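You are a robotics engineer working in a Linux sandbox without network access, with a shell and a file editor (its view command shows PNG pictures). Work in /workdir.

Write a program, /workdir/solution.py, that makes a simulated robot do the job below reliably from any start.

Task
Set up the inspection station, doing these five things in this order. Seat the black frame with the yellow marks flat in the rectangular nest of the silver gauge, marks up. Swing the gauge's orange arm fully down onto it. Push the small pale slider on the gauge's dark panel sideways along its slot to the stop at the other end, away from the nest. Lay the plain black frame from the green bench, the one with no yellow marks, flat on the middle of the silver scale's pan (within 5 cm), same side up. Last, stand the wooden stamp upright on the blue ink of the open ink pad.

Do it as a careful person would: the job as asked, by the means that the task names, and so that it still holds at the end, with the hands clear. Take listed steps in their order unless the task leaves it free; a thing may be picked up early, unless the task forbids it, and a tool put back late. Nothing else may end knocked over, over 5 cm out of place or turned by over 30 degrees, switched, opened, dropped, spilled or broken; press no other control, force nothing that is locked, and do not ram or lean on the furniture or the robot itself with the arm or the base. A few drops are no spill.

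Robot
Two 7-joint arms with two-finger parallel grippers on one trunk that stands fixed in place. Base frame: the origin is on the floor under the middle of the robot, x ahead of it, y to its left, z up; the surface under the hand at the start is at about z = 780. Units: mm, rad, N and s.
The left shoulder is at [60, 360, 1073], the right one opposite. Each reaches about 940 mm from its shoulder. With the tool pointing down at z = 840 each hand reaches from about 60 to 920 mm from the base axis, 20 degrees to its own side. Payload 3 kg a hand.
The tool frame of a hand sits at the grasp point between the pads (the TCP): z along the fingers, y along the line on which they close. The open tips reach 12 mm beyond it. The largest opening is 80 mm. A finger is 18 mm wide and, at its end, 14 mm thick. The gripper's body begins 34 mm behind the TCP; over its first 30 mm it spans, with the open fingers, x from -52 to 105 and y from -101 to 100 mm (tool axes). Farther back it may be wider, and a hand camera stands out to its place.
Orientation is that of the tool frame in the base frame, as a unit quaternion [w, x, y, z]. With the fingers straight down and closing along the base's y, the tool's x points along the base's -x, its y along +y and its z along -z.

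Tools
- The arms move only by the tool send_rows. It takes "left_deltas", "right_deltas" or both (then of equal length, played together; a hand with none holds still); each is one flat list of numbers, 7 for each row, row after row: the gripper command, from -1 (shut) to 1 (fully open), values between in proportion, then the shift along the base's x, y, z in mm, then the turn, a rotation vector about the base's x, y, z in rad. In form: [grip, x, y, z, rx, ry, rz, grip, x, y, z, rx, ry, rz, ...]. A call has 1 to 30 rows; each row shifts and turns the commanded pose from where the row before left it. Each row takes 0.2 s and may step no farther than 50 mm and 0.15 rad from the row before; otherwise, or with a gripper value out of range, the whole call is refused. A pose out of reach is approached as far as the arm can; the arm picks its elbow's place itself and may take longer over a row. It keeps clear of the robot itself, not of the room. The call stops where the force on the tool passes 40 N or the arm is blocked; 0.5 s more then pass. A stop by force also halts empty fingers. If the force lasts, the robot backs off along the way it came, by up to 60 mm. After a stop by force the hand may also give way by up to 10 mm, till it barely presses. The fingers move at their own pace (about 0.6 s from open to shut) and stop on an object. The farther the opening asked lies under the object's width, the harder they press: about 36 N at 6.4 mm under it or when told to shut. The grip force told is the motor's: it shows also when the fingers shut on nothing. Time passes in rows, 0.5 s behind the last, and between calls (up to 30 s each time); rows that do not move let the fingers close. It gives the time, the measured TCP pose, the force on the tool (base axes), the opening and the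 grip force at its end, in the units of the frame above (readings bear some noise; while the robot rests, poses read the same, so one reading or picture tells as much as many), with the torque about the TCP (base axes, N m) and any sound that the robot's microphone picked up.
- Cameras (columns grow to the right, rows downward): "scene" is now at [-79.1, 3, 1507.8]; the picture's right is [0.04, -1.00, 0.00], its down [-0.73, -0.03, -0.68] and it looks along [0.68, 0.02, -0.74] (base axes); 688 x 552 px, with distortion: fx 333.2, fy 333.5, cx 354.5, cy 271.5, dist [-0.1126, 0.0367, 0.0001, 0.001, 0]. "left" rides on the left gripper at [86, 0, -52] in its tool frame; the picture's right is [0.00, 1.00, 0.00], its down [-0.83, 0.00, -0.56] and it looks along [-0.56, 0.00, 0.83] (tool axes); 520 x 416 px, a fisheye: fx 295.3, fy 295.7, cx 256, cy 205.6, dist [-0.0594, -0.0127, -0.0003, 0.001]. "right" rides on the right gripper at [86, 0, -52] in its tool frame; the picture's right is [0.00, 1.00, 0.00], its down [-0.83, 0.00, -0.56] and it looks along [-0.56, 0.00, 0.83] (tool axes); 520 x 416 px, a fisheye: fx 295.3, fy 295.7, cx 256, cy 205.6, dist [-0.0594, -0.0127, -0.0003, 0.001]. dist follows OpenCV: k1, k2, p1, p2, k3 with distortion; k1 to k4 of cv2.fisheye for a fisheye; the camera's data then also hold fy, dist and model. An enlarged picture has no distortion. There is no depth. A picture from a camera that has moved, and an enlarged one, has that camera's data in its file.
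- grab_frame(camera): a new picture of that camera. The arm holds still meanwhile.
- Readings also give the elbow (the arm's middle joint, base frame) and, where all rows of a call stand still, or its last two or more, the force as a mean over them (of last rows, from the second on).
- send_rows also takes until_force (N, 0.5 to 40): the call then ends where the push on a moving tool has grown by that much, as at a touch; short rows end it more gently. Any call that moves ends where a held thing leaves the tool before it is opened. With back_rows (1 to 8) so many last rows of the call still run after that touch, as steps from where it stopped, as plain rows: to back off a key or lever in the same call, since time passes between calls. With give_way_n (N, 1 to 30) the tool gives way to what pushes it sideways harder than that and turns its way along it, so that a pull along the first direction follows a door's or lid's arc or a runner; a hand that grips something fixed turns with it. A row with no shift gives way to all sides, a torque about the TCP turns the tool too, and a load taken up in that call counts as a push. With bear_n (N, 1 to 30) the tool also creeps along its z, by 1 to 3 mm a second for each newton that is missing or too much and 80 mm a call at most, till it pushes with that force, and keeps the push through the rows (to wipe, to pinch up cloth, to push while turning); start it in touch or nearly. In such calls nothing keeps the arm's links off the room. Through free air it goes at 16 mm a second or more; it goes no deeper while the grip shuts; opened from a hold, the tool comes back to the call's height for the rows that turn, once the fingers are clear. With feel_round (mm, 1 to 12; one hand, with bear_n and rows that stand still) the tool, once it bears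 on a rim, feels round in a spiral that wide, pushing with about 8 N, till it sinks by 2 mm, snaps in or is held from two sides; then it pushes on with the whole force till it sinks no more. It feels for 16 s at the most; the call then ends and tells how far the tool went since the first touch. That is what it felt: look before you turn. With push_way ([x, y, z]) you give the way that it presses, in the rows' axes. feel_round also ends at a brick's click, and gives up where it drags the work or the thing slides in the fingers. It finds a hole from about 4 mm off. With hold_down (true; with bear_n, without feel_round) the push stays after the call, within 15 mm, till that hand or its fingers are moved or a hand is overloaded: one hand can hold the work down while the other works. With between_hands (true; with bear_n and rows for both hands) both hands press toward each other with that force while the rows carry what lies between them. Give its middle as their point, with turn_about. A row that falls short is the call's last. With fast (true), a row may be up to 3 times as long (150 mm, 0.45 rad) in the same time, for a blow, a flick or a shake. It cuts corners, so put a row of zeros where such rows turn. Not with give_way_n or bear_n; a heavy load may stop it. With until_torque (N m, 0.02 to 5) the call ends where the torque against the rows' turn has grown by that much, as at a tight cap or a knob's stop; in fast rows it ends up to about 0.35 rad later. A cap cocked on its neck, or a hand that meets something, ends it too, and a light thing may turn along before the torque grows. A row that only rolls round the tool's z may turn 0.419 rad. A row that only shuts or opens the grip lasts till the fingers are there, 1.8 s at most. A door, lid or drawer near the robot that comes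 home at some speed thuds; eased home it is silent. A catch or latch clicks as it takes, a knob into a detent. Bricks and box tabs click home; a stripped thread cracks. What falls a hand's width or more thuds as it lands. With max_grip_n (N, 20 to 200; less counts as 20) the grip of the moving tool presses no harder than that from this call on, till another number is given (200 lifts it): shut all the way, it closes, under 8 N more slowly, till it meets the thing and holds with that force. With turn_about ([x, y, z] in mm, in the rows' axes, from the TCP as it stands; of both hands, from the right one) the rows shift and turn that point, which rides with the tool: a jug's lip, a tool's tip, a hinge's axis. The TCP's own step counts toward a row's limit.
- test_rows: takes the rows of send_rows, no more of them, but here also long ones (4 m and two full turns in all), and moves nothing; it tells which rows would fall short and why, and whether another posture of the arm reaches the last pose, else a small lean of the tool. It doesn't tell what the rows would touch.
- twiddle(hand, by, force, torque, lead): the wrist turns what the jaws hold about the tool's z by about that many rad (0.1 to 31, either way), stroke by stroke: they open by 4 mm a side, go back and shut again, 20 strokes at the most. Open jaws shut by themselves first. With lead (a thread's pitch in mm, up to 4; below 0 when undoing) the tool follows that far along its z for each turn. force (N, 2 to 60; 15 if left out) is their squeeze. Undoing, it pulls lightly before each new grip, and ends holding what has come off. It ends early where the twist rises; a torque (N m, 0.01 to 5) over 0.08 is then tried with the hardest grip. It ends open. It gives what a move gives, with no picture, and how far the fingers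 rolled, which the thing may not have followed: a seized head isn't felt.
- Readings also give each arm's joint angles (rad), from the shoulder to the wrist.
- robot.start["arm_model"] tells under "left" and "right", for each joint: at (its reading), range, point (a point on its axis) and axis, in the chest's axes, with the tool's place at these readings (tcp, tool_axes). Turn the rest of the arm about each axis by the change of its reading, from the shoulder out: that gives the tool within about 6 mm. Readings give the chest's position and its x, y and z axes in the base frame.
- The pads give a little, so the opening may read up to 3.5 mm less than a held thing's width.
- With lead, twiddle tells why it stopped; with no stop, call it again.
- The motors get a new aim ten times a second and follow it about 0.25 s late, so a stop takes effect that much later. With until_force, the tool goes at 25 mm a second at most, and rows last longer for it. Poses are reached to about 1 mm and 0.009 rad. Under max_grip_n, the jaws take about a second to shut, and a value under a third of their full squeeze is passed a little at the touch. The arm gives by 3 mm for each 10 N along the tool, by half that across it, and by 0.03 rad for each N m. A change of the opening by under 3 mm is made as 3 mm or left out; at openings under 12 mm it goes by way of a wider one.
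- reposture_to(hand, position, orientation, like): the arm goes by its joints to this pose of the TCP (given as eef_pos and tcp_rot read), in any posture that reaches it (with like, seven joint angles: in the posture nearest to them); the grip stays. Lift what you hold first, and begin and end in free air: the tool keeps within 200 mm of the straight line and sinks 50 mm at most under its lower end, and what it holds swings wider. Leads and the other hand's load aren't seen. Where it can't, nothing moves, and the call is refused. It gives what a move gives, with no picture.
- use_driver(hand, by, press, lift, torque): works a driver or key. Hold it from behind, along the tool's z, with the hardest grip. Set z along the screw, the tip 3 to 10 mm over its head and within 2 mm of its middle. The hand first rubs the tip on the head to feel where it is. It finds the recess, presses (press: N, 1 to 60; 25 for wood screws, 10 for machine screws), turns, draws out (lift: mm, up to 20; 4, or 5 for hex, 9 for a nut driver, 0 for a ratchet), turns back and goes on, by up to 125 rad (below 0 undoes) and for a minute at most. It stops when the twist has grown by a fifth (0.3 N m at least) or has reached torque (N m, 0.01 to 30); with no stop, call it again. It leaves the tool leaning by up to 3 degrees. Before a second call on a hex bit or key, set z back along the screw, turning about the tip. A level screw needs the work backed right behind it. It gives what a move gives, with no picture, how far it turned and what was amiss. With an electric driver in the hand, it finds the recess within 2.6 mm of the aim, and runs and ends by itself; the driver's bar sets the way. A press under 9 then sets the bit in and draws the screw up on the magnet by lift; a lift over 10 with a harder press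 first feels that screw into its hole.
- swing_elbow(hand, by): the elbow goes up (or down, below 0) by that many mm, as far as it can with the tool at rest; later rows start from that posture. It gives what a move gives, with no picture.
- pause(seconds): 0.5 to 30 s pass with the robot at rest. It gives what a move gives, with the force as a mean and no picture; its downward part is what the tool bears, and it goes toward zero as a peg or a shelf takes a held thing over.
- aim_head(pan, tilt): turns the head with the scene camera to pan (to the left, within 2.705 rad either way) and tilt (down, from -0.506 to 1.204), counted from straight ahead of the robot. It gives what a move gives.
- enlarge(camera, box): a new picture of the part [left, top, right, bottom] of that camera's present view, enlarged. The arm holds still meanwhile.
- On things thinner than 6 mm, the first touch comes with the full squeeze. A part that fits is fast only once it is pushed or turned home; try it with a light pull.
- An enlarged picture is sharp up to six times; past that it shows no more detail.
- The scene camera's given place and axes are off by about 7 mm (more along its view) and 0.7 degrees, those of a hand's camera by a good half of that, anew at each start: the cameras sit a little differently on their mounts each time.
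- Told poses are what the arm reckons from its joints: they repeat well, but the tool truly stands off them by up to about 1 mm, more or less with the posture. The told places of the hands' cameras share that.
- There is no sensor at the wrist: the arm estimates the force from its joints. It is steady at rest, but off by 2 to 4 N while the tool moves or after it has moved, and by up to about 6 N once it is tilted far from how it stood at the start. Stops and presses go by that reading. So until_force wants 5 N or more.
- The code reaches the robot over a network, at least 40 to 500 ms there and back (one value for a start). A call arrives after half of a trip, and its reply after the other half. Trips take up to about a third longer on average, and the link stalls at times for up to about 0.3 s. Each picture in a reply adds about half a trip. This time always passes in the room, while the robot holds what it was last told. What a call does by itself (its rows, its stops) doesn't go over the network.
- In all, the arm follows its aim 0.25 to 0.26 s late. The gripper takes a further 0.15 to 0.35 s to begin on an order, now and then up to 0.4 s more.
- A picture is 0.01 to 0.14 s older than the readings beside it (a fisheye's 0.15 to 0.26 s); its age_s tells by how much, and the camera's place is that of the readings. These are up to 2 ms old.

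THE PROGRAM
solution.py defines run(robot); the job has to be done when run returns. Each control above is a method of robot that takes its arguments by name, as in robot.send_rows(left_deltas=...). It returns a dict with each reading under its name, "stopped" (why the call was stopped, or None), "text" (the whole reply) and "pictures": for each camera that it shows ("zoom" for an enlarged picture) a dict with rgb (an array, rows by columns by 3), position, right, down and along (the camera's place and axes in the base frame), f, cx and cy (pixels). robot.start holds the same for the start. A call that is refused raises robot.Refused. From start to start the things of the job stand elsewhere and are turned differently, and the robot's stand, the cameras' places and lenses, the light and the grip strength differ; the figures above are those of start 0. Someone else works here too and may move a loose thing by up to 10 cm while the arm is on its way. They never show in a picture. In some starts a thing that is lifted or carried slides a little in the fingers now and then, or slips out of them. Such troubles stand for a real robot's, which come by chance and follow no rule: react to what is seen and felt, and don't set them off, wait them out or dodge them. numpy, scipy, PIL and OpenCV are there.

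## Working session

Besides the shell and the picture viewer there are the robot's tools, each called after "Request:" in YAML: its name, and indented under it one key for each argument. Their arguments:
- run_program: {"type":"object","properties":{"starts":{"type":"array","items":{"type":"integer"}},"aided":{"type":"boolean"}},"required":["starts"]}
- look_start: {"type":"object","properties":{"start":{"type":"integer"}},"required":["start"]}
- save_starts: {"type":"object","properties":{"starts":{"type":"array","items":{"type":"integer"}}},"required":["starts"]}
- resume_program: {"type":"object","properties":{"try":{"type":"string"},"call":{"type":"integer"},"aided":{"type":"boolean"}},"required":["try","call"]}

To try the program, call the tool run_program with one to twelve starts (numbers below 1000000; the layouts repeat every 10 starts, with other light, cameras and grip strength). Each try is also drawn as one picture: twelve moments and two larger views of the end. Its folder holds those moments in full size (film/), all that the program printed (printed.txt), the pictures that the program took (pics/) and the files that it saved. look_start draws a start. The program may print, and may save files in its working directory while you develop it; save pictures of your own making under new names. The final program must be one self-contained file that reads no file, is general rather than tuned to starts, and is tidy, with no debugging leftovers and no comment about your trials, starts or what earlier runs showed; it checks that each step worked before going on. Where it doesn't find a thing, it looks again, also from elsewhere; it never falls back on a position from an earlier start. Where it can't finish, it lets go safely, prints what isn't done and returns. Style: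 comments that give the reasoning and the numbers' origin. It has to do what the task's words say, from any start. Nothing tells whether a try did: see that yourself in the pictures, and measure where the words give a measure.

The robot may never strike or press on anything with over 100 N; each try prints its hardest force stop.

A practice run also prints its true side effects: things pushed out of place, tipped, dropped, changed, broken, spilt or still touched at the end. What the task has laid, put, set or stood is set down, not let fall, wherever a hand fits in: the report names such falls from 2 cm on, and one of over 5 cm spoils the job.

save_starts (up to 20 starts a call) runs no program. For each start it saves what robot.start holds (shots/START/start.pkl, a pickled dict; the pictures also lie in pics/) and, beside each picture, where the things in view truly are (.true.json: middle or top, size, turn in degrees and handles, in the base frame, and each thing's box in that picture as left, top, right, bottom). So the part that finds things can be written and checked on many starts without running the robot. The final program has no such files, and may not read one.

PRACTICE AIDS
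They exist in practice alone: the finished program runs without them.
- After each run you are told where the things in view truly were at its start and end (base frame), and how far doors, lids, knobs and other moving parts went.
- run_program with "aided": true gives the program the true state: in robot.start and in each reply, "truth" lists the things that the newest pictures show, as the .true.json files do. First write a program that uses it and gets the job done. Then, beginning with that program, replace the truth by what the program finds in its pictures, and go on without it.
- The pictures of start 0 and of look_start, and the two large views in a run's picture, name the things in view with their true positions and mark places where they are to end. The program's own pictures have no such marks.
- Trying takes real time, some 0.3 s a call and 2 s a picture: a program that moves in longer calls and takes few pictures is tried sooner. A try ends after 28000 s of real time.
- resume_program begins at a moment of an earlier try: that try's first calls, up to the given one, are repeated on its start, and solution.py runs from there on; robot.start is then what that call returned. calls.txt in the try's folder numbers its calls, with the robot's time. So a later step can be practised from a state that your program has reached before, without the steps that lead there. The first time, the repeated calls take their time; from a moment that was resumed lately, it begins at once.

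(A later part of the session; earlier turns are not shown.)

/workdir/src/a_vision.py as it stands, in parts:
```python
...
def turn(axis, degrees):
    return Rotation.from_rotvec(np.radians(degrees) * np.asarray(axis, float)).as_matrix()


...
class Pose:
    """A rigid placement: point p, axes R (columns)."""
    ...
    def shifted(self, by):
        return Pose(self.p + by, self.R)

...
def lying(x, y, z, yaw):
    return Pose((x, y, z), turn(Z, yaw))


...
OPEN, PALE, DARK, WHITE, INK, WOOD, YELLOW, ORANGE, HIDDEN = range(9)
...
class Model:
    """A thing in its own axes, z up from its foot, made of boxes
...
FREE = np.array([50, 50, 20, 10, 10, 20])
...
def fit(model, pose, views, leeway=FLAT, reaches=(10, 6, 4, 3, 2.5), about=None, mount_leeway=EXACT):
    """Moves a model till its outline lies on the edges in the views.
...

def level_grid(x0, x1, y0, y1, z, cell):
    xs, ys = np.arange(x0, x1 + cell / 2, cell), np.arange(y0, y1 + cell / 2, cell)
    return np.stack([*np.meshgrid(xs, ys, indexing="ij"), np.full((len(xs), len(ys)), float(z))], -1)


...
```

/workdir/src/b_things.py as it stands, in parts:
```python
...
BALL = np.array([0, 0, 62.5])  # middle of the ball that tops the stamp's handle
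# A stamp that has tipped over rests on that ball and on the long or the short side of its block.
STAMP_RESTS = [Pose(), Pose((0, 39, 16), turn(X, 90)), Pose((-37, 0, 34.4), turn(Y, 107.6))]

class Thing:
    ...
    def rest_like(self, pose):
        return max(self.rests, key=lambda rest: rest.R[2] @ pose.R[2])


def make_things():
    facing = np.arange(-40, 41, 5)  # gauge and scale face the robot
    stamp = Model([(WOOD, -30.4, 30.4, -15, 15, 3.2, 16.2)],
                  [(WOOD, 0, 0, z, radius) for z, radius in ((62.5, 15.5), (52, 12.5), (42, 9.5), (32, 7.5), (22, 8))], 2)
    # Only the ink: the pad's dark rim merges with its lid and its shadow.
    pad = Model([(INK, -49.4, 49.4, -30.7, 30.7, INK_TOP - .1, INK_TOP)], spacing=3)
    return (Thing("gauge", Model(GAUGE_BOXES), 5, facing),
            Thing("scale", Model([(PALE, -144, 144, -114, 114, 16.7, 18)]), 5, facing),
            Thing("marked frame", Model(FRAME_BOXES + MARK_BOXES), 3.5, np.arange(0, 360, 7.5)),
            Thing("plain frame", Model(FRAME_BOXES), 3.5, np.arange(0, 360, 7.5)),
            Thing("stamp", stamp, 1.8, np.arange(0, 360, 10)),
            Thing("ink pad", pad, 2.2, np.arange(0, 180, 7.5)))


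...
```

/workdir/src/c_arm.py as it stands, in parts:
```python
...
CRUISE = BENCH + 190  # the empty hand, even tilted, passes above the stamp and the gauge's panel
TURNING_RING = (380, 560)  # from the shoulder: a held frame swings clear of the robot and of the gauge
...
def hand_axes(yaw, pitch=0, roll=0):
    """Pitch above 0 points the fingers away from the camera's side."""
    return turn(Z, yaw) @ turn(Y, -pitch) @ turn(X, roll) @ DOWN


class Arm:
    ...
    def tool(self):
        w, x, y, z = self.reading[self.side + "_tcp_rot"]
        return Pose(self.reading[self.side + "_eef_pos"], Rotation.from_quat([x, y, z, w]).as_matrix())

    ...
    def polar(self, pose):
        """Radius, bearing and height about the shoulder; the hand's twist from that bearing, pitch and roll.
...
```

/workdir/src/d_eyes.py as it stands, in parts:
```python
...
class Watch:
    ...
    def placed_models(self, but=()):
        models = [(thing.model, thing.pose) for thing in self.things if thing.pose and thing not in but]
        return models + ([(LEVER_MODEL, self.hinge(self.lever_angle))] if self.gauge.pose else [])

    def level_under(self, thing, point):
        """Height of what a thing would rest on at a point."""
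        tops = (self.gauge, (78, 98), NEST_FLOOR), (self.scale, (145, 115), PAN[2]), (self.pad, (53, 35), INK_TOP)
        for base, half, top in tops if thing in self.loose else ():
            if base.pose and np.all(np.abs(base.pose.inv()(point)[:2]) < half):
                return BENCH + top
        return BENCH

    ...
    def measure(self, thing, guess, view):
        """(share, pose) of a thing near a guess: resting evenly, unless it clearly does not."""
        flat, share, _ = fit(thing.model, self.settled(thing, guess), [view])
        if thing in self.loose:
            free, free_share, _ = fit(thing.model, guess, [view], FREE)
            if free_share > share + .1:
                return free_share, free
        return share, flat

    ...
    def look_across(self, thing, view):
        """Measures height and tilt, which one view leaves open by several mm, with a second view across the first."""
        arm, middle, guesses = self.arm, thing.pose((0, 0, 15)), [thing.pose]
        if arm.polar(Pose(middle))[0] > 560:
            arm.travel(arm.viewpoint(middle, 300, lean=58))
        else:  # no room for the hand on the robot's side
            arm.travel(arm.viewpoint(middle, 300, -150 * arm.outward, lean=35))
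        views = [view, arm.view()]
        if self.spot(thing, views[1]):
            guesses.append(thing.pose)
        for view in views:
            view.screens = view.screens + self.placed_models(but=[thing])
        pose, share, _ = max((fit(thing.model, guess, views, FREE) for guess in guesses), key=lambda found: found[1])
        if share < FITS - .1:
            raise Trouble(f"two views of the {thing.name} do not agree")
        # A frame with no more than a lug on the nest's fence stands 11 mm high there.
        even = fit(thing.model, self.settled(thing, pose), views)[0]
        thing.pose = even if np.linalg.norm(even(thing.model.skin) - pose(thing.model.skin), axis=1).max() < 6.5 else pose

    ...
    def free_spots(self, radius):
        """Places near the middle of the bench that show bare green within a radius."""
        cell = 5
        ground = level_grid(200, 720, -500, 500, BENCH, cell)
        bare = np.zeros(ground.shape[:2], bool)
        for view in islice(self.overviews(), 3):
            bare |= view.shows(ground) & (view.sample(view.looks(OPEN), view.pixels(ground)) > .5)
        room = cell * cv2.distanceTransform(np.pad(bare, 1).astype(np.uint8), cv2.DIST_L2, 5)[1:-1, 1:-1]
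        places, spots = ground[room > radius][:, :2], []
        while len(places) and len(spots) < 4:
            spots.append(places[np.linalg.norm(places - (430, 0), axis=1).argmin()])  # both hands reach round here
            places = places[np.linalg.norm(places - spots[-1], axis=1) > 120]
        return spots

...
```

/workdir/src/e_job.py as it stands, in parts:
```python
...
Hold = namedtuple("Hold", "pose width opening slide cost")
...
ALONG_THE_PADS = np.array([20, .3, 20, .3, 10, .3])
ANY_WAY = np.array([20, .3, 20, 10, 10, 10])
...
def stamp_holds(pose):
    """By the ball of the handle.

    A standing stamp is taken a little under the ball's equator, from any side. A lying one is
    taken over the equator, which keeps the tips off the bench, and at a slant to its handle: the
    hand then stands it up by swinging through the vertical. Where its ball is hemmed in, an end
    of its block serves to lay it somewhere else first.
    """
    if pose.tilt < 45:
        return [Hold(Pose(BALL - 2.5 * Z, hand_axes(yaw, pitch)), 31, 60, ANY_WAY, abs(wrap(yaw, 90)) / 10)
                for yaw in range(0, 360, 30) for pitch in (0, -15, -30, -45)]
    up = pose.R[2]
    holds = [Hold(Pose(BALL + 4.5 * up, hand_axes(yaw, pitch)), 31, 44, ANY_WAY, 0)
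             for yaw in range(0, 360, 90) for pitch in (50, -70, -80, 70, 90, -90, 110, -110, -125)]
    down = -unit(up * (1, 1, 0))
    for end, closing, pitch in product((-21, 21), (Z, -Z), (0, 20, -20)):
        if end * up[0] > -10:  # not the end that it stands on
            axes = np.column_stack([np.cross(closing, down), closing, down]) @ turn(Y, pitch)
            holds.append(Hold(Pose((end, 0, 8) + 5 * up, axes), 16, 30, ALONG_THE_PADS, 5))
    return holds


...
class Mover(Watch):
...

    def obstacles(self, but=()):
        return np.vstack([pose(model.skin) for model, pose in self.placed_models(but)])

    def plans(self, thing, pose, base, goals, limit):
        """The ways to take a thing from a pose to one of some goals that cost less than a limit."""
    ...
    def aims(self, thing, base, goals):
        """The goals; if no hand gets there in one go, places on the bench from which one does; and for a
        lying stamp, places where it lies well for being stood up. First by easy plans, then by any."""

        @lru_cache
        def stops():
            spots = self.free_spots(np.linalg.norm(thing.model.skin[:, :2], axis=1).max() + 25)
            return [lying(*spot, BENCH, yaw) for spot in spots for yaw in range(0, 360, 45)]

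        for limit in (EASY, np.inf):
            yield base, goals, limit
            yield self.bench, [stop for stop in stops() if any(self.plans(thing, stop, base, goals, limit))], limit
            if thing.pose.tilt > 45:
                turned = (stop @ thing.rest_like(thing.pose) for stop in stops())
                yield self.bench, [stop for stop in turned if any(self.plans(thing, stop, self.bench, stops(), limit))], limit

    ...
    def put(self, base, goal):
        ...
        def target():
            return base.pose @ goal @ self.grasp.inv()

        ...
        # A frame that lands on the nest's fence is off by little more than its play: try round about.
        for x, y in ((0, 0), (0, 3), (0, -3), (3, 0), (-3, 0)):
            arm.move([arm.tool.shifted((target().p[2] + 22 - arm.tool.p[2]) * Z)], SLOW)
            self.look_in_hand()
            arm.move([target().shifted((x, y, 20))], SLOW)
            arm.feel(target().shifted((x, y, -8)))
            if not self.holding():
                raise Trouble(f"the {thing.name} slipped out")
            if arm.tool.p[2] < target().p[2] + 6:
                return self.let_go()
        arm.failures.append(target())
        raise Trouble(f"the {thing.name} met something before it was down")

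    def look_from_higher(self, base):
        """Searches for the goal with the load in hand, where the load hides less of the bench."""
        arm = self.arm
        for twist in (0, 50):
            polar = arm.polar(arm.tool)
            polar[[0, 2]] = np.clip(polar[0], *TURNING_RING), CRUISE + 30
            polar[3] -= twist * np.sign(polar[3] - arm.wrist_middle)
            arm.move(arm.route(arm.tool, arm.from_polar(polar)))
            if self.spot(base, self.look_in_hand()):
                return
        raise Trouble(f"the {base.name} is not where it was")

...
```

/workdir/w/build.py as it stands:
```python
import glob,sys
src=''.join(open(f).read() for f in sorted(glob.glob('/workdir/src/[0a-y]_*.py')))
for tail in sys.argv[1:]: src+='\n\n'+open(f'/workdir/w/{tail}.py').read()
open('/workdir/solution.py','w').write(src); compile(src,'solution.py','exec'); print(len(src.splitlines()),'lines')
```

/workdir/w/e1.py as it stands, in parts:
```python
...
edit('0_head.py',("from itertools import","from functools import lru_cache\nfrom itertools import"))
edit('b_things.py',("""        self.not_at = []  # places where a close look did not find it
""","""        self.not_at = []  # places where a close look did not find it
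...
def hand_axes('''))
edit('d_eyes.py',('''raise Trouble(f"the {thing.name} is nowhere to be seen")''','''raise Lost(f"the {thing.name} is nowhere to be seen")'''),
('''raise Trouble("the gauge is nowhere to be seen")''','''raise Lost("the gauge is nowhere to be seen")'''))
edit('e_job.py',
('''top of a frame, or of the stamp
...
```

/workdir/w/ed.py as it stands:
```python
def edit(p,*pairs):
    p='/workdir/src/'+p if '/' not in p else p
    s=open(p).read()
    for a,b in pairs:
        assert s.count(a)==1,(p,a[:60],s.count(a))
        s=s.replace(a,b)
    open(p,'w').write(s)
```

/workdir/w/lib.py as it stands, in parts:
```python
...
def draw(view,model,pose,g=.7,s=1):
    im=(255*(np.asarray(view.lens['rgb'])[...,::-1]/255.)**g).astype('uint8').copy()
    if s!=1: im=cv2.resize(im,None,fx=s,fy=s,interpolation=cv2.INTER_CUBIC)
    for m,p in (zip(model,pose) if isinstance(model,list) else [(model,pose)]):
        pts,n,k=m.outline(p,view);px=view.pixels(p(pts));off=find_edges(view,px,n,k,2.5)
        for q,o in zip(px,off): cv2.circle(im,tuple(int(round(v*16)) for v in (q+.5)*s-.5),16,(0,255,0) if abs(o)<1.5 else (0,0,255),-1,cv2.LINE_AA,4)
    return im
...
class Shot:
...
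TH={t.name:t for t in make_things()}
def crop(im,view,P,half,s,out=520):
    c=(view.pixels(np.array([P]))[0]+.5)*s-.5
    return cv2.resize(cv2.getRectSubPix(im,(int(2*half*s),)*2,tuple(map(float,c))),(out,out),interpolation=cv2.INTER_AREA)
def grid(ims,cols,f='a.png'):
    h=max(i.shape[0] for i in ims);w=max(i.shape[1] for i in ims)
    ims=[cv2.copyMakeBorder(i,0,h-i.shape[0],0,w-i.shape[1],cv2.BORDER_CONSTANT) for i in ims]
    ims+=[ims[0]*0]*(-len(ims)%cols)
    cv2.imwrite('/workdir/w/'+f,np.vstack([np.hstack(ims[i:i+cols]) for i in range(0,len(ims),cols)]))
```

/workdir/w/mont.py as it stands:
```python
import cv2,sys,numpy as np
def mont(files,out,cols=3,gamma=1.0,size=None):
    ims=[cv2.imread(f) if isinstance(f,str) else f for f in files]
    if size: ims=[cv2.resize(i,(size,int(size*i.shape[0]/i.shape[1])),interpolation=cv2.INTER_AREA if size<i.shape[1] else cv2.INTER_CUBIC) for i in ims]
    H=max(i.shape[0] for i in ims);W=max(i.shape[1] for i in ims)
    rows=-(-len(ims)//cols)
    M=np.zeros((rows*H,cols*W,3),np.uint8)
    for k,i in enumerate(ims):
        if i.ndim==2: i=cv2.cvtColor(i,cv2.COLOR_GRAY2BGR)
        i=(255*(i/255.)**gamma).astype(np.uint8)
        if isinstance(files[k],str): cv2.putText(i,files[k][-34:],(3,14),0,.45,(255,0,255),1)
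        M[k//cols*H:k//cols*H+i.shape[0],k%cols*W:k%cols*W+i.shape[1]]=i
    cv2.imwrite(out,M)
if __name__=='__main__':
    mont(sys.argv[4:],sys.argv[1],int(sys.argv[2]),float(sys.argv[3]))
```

View /workdir/w/a.png

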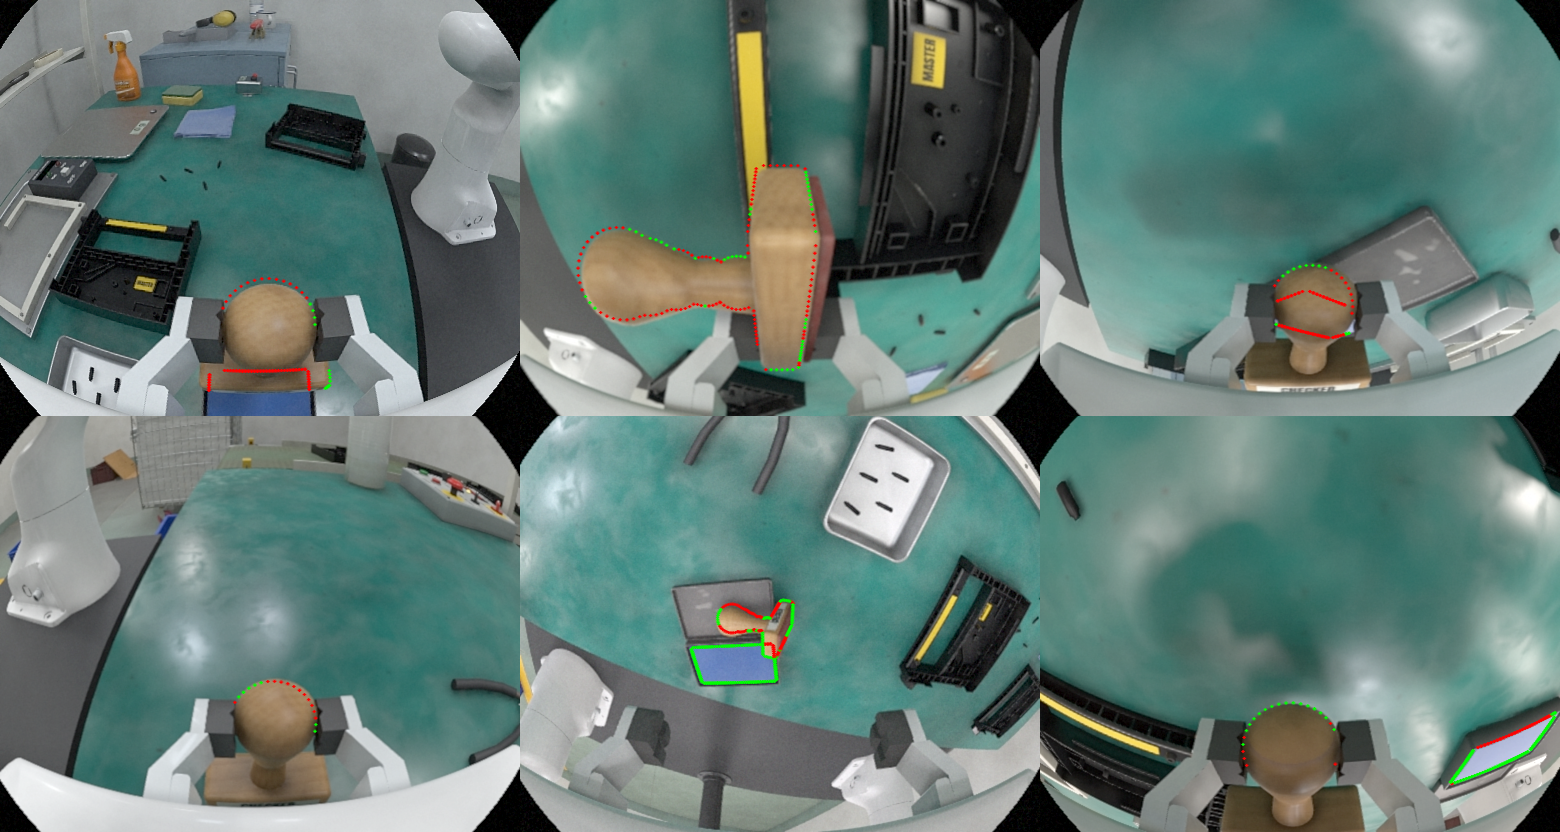

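```bash
cd /workdir && grep -E "measure stamp|across" runs/011_start7/log.txt | sed -n '3,8p' | cut -c1-170;  sed -n '/#183\] plan/,/#230\] pick/p' runs/011_start7/log.txt | grep -E "measure stamp|across|rows" | sed -E 's/stopped in row [0-9]+ \(\w+ hand\): //; s/the force on.*tool got/TOUCH/' | cut -c1-170; cat > w/t15.py <<'E'
from lib import *
ims=[]
for run,n in (('011_start7',36),('011_start7',38),('011_start7',57),('011_start7',207),('011_start7',228),('011_start3',36)):
    s=Shot(run,n);st=TH['stamp'];st.rests=STAMP_RESTS
    p=s.poses['stamp'] if n not in(36,) else Shot(run,38).poses['stamp']
    im=draw(s.view,st.model,p,s=3);ims.append(crop(im,s.view,p((0,0,39)),55 if n<50 else 150,3,400))
grid(ims,3)
E
python3 w/t15.py
```

```text
[82s #36]   measure stamp 0.00 (352.8 -92.2 794.0 33.6 0.0) ERR(20.8 -76.2 30.0 0.0 -109.0)
[82s #36]   measure stamp 0.81 (353.4 -51.7 802.7 -147.6 94.5) ERR(0.6 -2.9 -3.3 0.0 -14.5)
[91s #38]   measure stamp 0.55 (353.4 -52.1 803.6 -148.1 95.7) ERR(0.9 -3.2 -3.2 -0.0 -13.3)
[91s #38] across stamp 0.66 free ERR(0.6 -3.1 -3.7 -0.0 -13.5) dev 7.1 now (353.2 -52.0 803.0 -148.0 95.5) ERR(0.6 -3.1 -3.7 -0.0 -13.5)
[197s #95]   measure stamp 0.84 (355.6 -49.4 796.0 -147.8 90.0) ERR(1.8 -1.3 -7.0 0.0 -19.0)
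[197s #95]   measure stamp 0.83 (355.6 -49.4 796.0 -147.8 90.0) ERR(1.8 -1.4 -7.0 0.0 -19.0)
[385s #188]   rows right {'until_force': 8} None [389.4, -72.7, 853.7] F [-1.6, 0.3, -2.3] w 60.0 {}
[387s #189]   rows right {'max_grip_n': 200} None [389.3, -72.7, 853.8] F [-1.6, 0.1, -2.0] w 30.0 {}
[402s #199]   measure stamp 0.40 (353.8 -122.2 780.0 147.6 0.0) ERR(-71.2 23.8 19.0 -0.0 -103.0)
[407s #201]   measure stamp 0.46 (353.8 -123.3 780.0 149.3 0.0) ERR(-71.2 22.7 19.0 -0.0 -103.0)
[407s #201]   measure stamp 0.82 (396.6 -127.3 796.0 55.2 90.0) ERR(3.6 -3.6 -4.0 0.0 -13.0)
[415s #203]   measure stamp 0.63 (386.5 -128.4 796.0 63.2 90.0) ERR(-3.7 0.0 -4.0 0.0 -13.0)
[415s #203]   measure stamp 0.62 (386.4 -128.4 796.0 63.3 90.0) ERR(-3.7 0.0 -4.0 0.0 -13.0)
[415s #203] across stamp 0.68 free ERR(-1.7 0.6 0.7 0.0 -7.9) dev 9.0 now (389.0 -127.2 804.2 62.1 95.1) ERR(-1.7 0.6 0.7 0.0 -7.9)
[434s #214]   measure stamp 0.65 (389.6 -123.3 796.0 57.7 90.0) ERR(-2.4 1.9 -4.0 0.0 -13.0)
[434s #214]   measure stamp 0.52 (426.5 -154.0 780.0 154.8 0.0) ERR(1.5 -8.0 19.0 -0.0 -103.0)
[444s #216]   measure stamp 0.64 (386.7 -128.5 796.0 63.1 90.0) ERR(-3.5 -0.1 -4.0 0.0 -13.0)
[444s #216]   measure stamp 0.65 (386.5 -128.7 796.0 63.5 90.0) ERR(-3.6 -0.1 -4.0 0.0 -13.0)
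[444s #216] across stamp 0.66 free ERR(-2.6 0.7 -0.0 0.0 -3.8) dev 11.4 now (388.8 -126.5 806.2 60.7 99.2) ERR(-2.6 0.7 -0.0 0.0 -3.8)
[467s #230]   rows right {'until_force': 8} TOUCH [385.6, -148.9, 829.8] F [-1.1, -1.5, -0.6] w 30.2 {}
```

View /workdir/w/a.png

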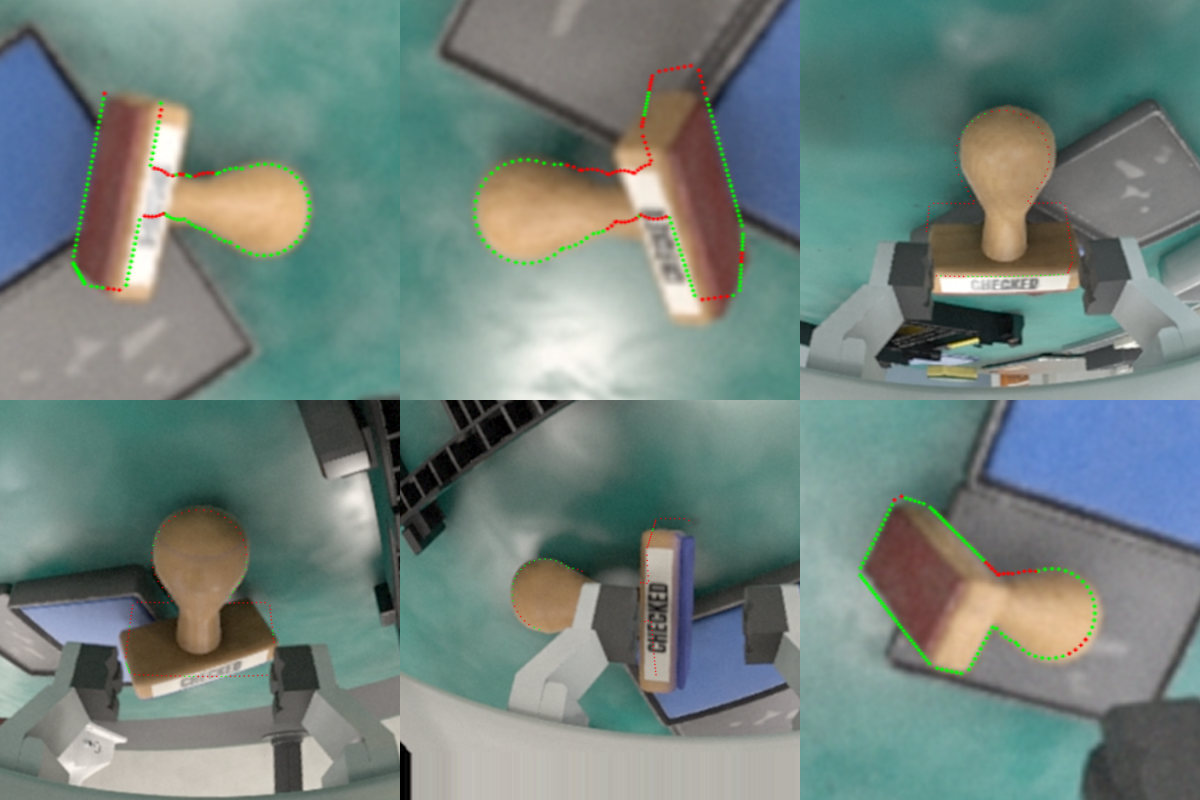

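```bash
cd /workdir && cat > w/e2.py <<'E'
import sys;sys.path.insert(0,'/workdir/w')
from ed import edit
edit('a_vision.py',('''def level_grid(''','''def fit_propped(model, pose, views):
    """(share, pose) of a thing near a pose that may have any of its sides up on something, 15 or 30 mm high."""
    skin, starts = pose(model.skin), [pose]
    middle = skin.mean(0)
    for bearing, rise in product(range(0, 360, 90), (15, 30)):
        side = turn(Z, pose.yaw + bearing) @ X
        tipped = Pose(middle, turn(np.cross(side, Z), np.degrees(rise / np.ptp(skin @ side)))) @ Pose(-middle) @ pose
        starts.append(tipped.shifted((skin[:, 2].min() - tipped(model.skin)[:, 2].min()) * Z))
    pose, share, _ = max((fit(model, start, views, FREE) for start in starts), key=lambda found: found[1])
    return share, pose


def level_grid('''))
edit('d_eyes.py',
('''    def level_under(''','''    def obstacles(self, but=()):
        return np.vstack([pose(model.skin) for model, pose in self.placed_models(but)])

    def level_under('''),
('''        if thing in self.loose:
            free, free_share, _ = fit(thing.model, guess, [view], FREE)
''','''        if thing in self.loose and share < .9:
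            free_share, free = fit_propped(thing.model, guess, [view])
'''),
('''        pose, share, _ = max((fit(thing.model, guess, views, FREE) for guess in guesses), key=lambda found: found[1])
''','''        share, pose = max((fit_propped(thing.model, guess, views) for guess in guesses), key=lambda found: found[0])
'''),
('''        room = cell * cv2''','''        # Seen from three sides, no part of the bench stays hidden behind a frame's thin bars.
        taken = np.round((self.obstacles()[:, :2] - ground[0, 0, :2]) / cell).astype(int)
        bare[tuple(np.clip(taken, 0, np.array(bare.shape) - 1).T)] = False
        room = cell * cv2'''))
s=open('/workdir/src/e_job.py').read()
a=s.index('    up = pose.R[2]\n');b=s.index('    return holds\n')
s=s[:a]+'''    up = pose.R[2]
    holds = [Hold(Pose(BALL + 4.5 * up, hand_axes(np.degrees(np.arctan2(up[1], up[0])) + yaw, pitch)), 31, 44, ANY_WAY, 0)
             for yaw in (0, 180) for pitch in (50, -70, -80, 70, 90, -90, 110, -110, -125)]
    for end, side, slant, closing in product((1, -1), (1, -1), (20, 45, 70, 90, 110), (Z, -Z)):
        fingers = -turn(Z, side * slant) @ (end * X)  # slanted from the block's length, never over the handle's neck
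        axes = np.column_stack([np.cross(closing, fingers), closing, fingers])
        holds.append(Hold(Pose((21 * end, 5 * end * side, 8), axes), 16, 30, ALONG_THE_PADS, 5))
'''+s[b:]
open('/workdir/src/e_job.py','w').write(s)
edit('e_job.py',
('''    def obstacles(self, but=()):
        return np.vstack([pose(model.skin) for model, pose in self.placed_models(but)])

''',''),
('''self.free_spots(np.linalg.norm(thing.model.skin[:, :2], axis=1).max() + 25)''','''self.free_spots(np.linalg.norm(np.ptp(thing.model.skin, axis=0)) / 2 + 25)'''),
('''(stop @ thing.rest_like(thing.pose) for stop in stops())''','''(stop @ ON_LONG_SIDE @ lying(0, 0, 0, roll) for stop in stops() for roll in (0, 180))'''),
('''            if arm.tool.p[2] < target().p[2] + 6:
''','''            # The fence is 14 high. A stamp that hangs askew touches early, and rights itself.
            if arm.tool.p[2] < target().p[2] + (14 if thing is self.stamp else 6):
'''),
('''            polar[[0, 2]] = np.clip(polar[0], *TURNING_RING), CRUISE + 30
''','''            polar[[0, 2, 4]] = np.clip(polar[0], *TURNING_RING), CRUISE + 30, np.clip(polar[4], -25, 0)
'''),
('''with the load in hand, where the load hides less of the bench."""''','''with the load in hand, from higher up and with the camera facing down."""'''))
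edit('b_things.py',('''STAMP_RESTS = [Pose(), Pose((0, 39, 16), turn(X, 90)), Pose((-37, 0, 34.4), turn(Y, 107.6))]''',
'''ON_LONG_SIDE, ON_SHORT_SIDE = Pose((0, 39, 16), turn(X, 90)), Pose((-37, 0, 34.4), turn(Y, 107.6))
STAMP_RESTS = [Pose(), ON_LONG_SIDE, ON_SHORT_SIDE]'''))
E
python3 w/e2.py; cat > w/t15.py <<'E'
from lib import *
import time
ims=[]
for run,n,m in (('011_start7',36,38),('011_start7',201,203),('011_start7',214,216),('011_start3',36,38),('011_start0',119,121),('011_start7',95,97)):
    try:a,b=Shot(run,n),Shot(run,m)
    except FileNotFoundError as e:print(e);continue
    st=TH['stamp'];st.rests=STAMP_RESTS;p=b.poses['stamp'];t=b.T['stamp'][0];t0=time.time()
    for vs in([a.view],[a.view,b.view]):
        sh,q=fit_propped(st.model,p,vs);print(run,n,len(vs),round(sh,2),np.round(q((0,0,39))-t[:3],1),round(q.tilt),t[4],round(time.time()-t0,1))
    for s in(a,b):ims.append(crop(draw(s.view,st.model,q,s=3),s.view,q((0,0,39)),55,3,300))
grid(ims,4)
E
python3 w/t15.py
```

```text
011_start7 36 1 0.93 [-0.6 -3.7  7.8] 113 109 0.1
011_start7 36 2 0.93 [-0.  -1.7  2. ] 111 109 0.4
011_start7 201 1 0.74 [ 4.1 -4.2 -4.4] 90 103 0.1
011_start7 201 2 0.75 [-0.6 -0.5  0.6] 102 103 0.3
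011_start7 214 1 0.72 [ 0.2 -0.8  2.1] 91 103 0.1
011_start7 214 2 0.8 [-0.8 -0.2 -0.5] 104 103 0.3
011_start3 36 1 0.87 [ 0.7  4.1 -7.4] 104 104 0.1
011_start3 36 2 0.83 [-0.1 -1.1  1.1] 105 104 0.3
011_start0 119 1 0.98 [ 1.8  0.5 -9.1] 104 106 0.1
011_start0 119 2 0.76 [-0.1 -0.6  0. ] 105 106 0.4
011_start7 95 1 0.99 [ 1.1 -0.4 -2.1] 116 109 0.1
011_start7 95 2 0.91 [ 1.2 -0.7 -3.2] 115 109 0.4
```

View /workdir/w/a.png

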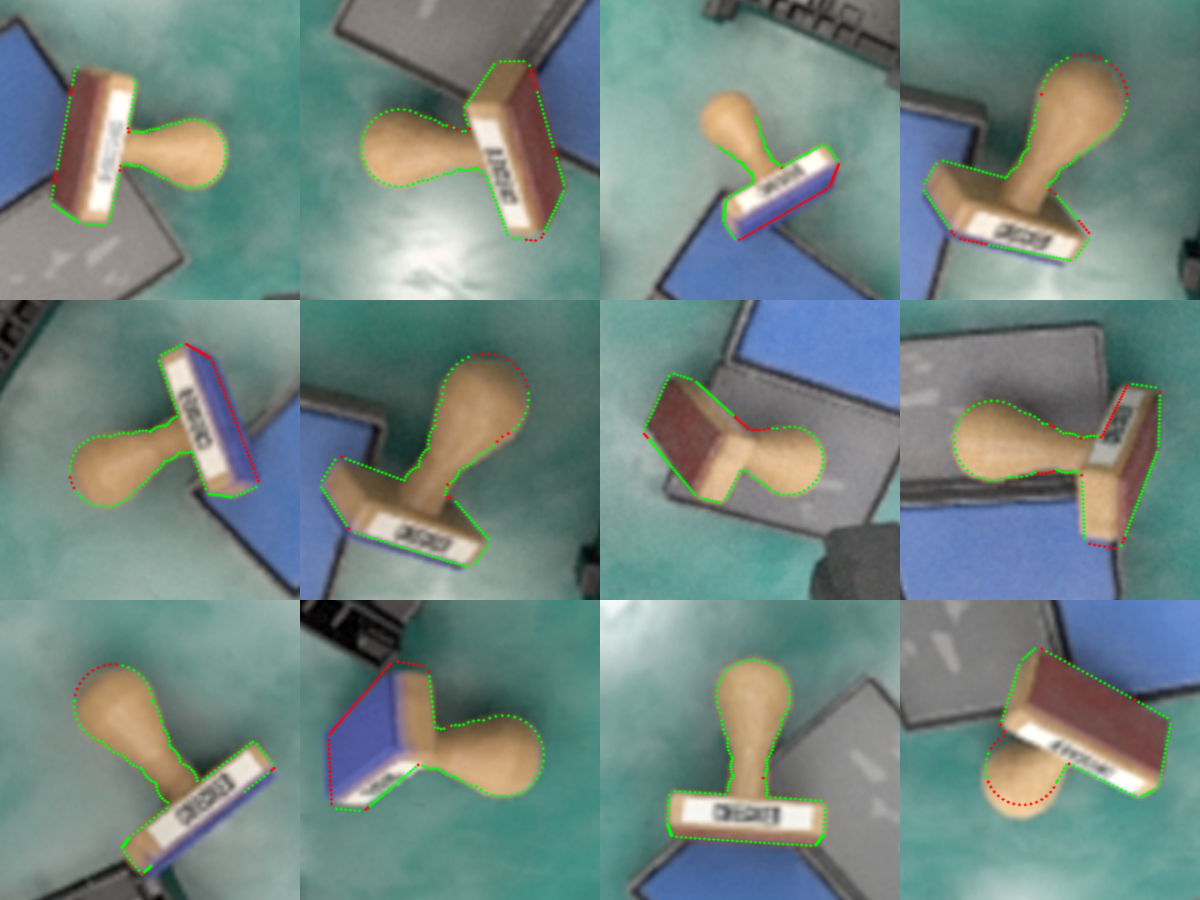

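```bash
cd /workdir && cat w/t11.py | head -30; python3 w/t11.py > w/o1.txt; python3 - <<'E'
import sys;sys.path.insert(0,'/workdir/w')
from ed import edit
edit('b_things.py',("Model([(WOOD, -30.4, 30.4, -15, 15, 3.2, 16.2)],","Model([(WOOD, -30.4, 30.4, -15, 15, 3.2, 16.2), (HIDDEN, -29, 29, -13.5, 13.5, 0, 3.2)],  # the rubber takes ink"))
E
python3 w/t11.py > w/o2.txt; paste -d'\n' w/o1.txt w/o2.txt | cut -c1-170 | head -30; python3 w/t15.py
```

```text
from lib import *
import time
from multiprocessing import Pool
cv2.setNumThreads(1)
def one(a):
    run,n=a;S=Shot(run,n);st=TH['stamp'];st.rests=STAMP_RESTS
    if S.load or 'stamp' not in S.T or S.T['stamp'][1]:return None
    t=S.T['stamp'][0];c=np.array(t[:3]);d=np.linalg.norm(S.view.camera.p-c)
    if not S.view.shows(c[None],30)[0] or d>480:return None
    foot=794 if t[2]>828 else 780
    t0=time.time();out=[]
    for rest in STAMP_RESTS:
        st.rests=[rest];sc,p=search(st,S.view,around(c+[30,-20,0],STRAY),foot)
        if p is None:out.append('   -      ');continue
        b=p@rest.inv();q,sh,_=fit(st.model,lying(*b.p[:2],foot,b.yaw)@rest,[S.view]);f,fs,_=fit(st.model,p,[S.view],FREE)
        out.append(f'{sc:.2f} {sh:.2f} {fs:.2f} e{np.linalg.norm(q((0,0,39))-c):3.0f}')
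    return f'{run[-6:]} {n:3d} tilt{t[4]:3.0f} d{d:4.0f} '+' | '.join(out)+f' {time.time()-t0:.1f}s'
J=[(d.split('/')[-1],int(f[-7:-4])) for d in sorted(glob.glob('/workdir/runs/008_*')) for f in sorted(glob.glob(d+'/v*.pkl'))]
R=[r for r in Pool(8).map(one,J) if r]
L=[r for r in R if 'tilt 8' in r or 'tilt 9' in r];U=[r for r in R if r not in L]
print(len(L),len(U));print('\n'.join(L[:9]+L[-12:-3]));print('\n'.join(U[::3]))
61 66
61 66
start2 141 tilt 89 d 455 0.22 0.39 0.39 e 35 | 0.75 0.94 0.99 e  3 | 0.46 0.61 0.87 e  8 3.3s
start2 141 tilt 89 d 455 0.22 0.45 0.49 e 37 | 0.82 1.00 0.99 e  2 | 0.47 0.58 0.74 e  8 3.9s
start2 143 tilt 89 d 324 0.28 0.51 0.56 e 33 | 0.59 0.76 0.74 e  3 | 0.28 0.43 0.54 e  7 3.3s
start2 143 tilt 89 d 324 0.28 0.51 0.56 e 33 | 0.77 0.91 0.99 e  1 | 0.48 0.73 0.72 e  7 4.0s
start2 145 tilt 89 d 412 0.32 0.53 0.60 e 33 | 0.80 0.98 0.98 e  2 | 0.29 0.39 0.82 e  7 3.2s
start2 145 tilt 89 d 412 0.31 0.55 0.60 e 33 | 0.83 0.98 0.99 e  2 | 0.50 0.73 0.83 e  7 3.6s
start2 147 tilt 89 d 415 0.32 0.52 0.56 e 33 | 0.76 0.92 0.99 e  1 | 0.36 0.53 0.66 e  7 3.3s
start2 147 tilt 89 d 415 0.32 0.52 0.56 e 33 | 0.78 0.92 0.99 e  1 | 0.53 0.78 0.75 e  7 4.0s
start2 168 tilt 89 d 323 0.19 0.34 0.57 e 34 | 0.75 0.91 0.97 e  2 | 0.31 0.43 0.78 e  7 3.2s
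start2 168 tilt 89 d 323 0.18 0.33 0.54 e 34 | 0.79 0.94 0.95 e  2 | 0.52 0.74 0.78 e  7 4.1s
start2 170 tilt 89 d 414 0.38 0.68 0.62 e 34 | 0.81 0.99 1.00 e  3 | 0.33 0.45 0.74 e  7 3.1s
start2 170 tilt 89 d 414 0.38 0.68 0.62 e 34 | 0.85 0.98 0.99 e  2 | 0.53 0.73 0.79 e  7 3.8s
start2 175 tilt 89 d 182 0.18 0.33 0.34 e 35 | 0.63 0.81 0.81 e  1 | 0.21 0.42 0.45 e  9 3.2s
start2 175 tilt 89 d 182 0.23 0.43 0.45 e 34 | 0.85 1.00 1.00 e  1 | 0.10 0.44 0.32 e 35 3.8s
start2 181 tilt 89 d 454 0.22 0.40 0.39 e 34 | 0.74 0.95 0.98 e  3 | 0.47 0.61 0.82 e  8 3.2s
start2 181 tilt 89 d 454 0.21 0.47 0.47 e 37 | 0.82 1.00 0.97 e  2 | 0.46 0.60 0.76 e  8 3.9s
start2 183 tilt 89 d 324 0.22 0.38 0.55 e 34 | 0.75 0.93 0.98 e  2 | 0.30 0.41 0.50 e  7 3.4s
start2 183 tilt 89 d 324 0.21 0.38 0.55 e 34 | 0.82 0.95 0.98 e  2 | 0.51 0.74 0.75 e  7 4.2s
start5 233 tilt 89 d 426 0.20 0.35 0.39 e 34 | 0.83 0.94 1.00 e  3 | 0.46 0.59 0.84 e  7 3.2s
start5 233 tilt 89 d 426 0.20 0.35 0.38 e 34 | 0.88 0.93 1.00 e  1 | 0.53 0.68 0.74 e  7 3.9s
start5 242 tilt 89 d 331 0.13 0.41 0.38 e 25 | 0.78 0.99 1.00 e  1 | 0.23 0.45 0.45 e  9 3.0s
start5 242 tilt 89 d 331 0.22 0.40 0.41 e 25 | 0.90 1.00 1.00 e  0 | 0.48 0.78 0.77 e  8 3.9s
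start5 244 tilt 89 d 419 0.20 0.50 0.60 e 24 | 0.77 0.99 0.94 e  1 | 0.30 0.52 0.52 e  9 3.1s
start5 244 tilt 89 d 419 0.16 0.46 0.46 e 34 | 0.84 0.97 0.97 e  1 | 0.44 0.73 0.80 e 13 3.9s
start5 246 tilt 89 d 424 0.17 0.51 0.55 e 27 | 0.80 0.99 0.99 e  2 | 0.19 0.56 0.41 e 10 3.2s
start5 246 tilt 89 d 424 0.16 0.49 0.55 e 27 | 0.88 1.00 1.00 e  1 | 0.49 0.79 0.80 e 12 3.9s
start5 250 tilt 89 d 473 0.31 0.64 0.62 e 35 | 0.70 0.94 0.97 e  4 | 0.47 0.76 0.78 e  7 3.3s
start5 250 tilt 89 d 473 0.36 0.68 0.40 e 39 | 0.70 0.94 0.96 e  3 | 0.38 0.57 0.62 e  9 4.0s
011_start7 36 1 0.98 [-0.5 -1.3  2.1] 112 109 0.2
011_start7 36 2 0.98 [-0.5 -1.1  1.3] 110 109 0.4
011_start7 201 1 0.84 [ 0.  -1.1  0.8] 100 103 0.1
011_start7 201 2 0.94 [-1.1  0.   1.5] 101 103 0.4
011_start7 214 1 0.9 [ 0.8 -0.4 -4.1] 100 103 0.1
011_start7 214 2 0.92 [-0.9 -0.   1.1] 102 103 0.4
011_start3 36 1 0.92 [ 0.8  3.3 -5.4] 104 104 0.1
011_start3 36 2 0.89 [-0.   0.7  0.6] 104 104 0.4
011_start0 119 1 0.94 [  2.    1.1 -10. ] 106 106 0.1
011_start0 119 2 0.88 [-0.1 -0.5  0.2] 106 106 0.4
011_start7 95 1 0.99 [ 1.  -0.1 -3.5] 114 109 0.1
011_start7 95 2 0.91 [-0.1  1.  -1.2] 110 109 0.4
```

```bash
cd /workdir && paste -d'\n' w/o1.txt w/o2.txt | cut -c1-120 | tail -44 | awk 'NR%6==1||NR%6==2' ; python3 w/t13.py | cut -c1-200 | sed 's/| [0-9]*:\[[^]]*\]//g'; python3 w/build.py dbg drop
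```

```text
start1  19 tilt  0 d 322 0.84 1.00 1.00 e  1 | 0.15 0.29 0.29 e 23 | 0.23 0.44 0.76 e 22 3.2s
start1  19 tilt  0 d 322 0.77 1.00 1.00 e  1 | 0.21 0.42 0.41 e 25 | 0.48 0.64 0.60 e 18 4.0s
start2  95 tilt  0 d 359 0.88 0.99 0.96 e  2 | 0.38 0.54 0.65 e 38 | 0.16 0.29 0.37 e 24 3.3s
start2  95 tilt  0 d 359 0.87 0.99 0.97 e  2 | 0.22 0.30 0.44 e 27 | 0.25 0.49 0.49 e 34 3.9s
start4  19 tilt  0 d 395 0.90 0.99 0.96 e  2 | 0.22 0.43 0.48 e 26 | 0.64 0.71 0.72 e 26 3.2s
start4  19 tilt  0 d 395 0.91 1.00 1.00 e  1 | 0.24 0.47 0.44 e 24 | 0.81 1.00 0.93 e 36 4.1s
start4 170 tilt  0 d 143 0.94 0.99 1.00 e  1 | 0.16 0.32 0.33 e 24 | 0.41 0.55 0.52 e 38 3.4s
start4 170 tilt  0 d 143 0.95 0.99 1.00 e  1 | 0.20 0.37 0.39 e 24 | 0.47 0.61 0.64 e 38 4.1s
start5 114 tilt  0 d 310 0.90 0.90 1.00 e  1 | 0.10 0.25 0.26 e 24 | 0.16 0.28 0.26 e 17 3.3s
start5 114 tilt  0 d 310 0.90 0.90 1.00 e  1 | 0.17 0.34 0.35 e 25 | 0.30 0.48 0.52 e 17 4.0s
start7 125 tilt  0 d 460 0.63 0.77 0.75 e  4 | 0.30 0.45 0.50 e 39 | 0.35 0.59 0.60 e 18 2.9s
start7 125 tilt  0 d 460 0.80 0.96 0.99 e  4 | 0.25 0.40 0.50 e 41 | 0.32 0.52 0.50 e 29 3.6s
start8 127 tilt  0 d 312 0.92 1.00 1.00 e  1 | 0.09 0.28 0.29 e 25 | 0.28 0.46 0.66 e 20 2.7s
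start8 127 tilt  0 d 312 0.92 1.00 1.00 e  1 | 0.11 0.27 0.25 e 25 | 0.19 0.27 0.31 e 18 3.3s
start9 170 tilt  0 d 297 0.90 1.00 1.00 e  0 | 0.07 0.35 0.29 e 26 | 0.25 0.45 0.66 e 20 0.5s
start9 170 tilt  0 d 297 0.91 1.00 1.00 e  0 | 0.08 0.40 0.31 e 26 | 0.16 0.24 0.28 e 18 0.6s
0 | l8 pitch -0>-0 | r32 pitch -20>-20 | r6 pitch -0>-0 lying {'0': 1, '1': 1, '2b': 1} 2s
1 | r7 pitch -0>-0 | r13 pitch -10>-10 | r4 pitch -0>-0 lying {'0': 11} 1s
2 | l8 pitch -0>-0 | r26 pitch -20>-20 | l21 pitch -30>-30 lying {'2b': 2, '0': 8, '1': 2} 5s
3 | r8 pitch -0>-0 | r8 pitch -0>-0 | l21 pitch -15>-15     lying {'0': 7, '2b': 4
4 | r6 pitch -0>-0 | r22 pitch -20>-20 | l20 pitch -30>-30 lying {'0': 4, '2b': 1} 2s
5 | l8 pitch -0>-0 | r19 pitch -20>-20 | l14 pitch -15>-15 lying {'0': 13} 2s
6 | l36 pitch -0>-0 | r14 pitch -10>-10 | l11 pitch -15>-15 lying {'2b': 2, '0': 4} 3s
7 | r24 pitch -10>-10 | r6 pitch -0>-0 | l21 pitch -15>-15 lying {'0': 3, '2b': 4, '1': 1} 10s
8 | l15 pitch -0>-0 | r11 pitch -0>-0 | l13 pitch -15>-15     | 20:[292  10 801 
9 | r8 pitch -0>-0 | r19 pitch -10>-10 | l22 pitch -30>-30 lying {'0': 8, '1': 3} 5s
1400 lines
```

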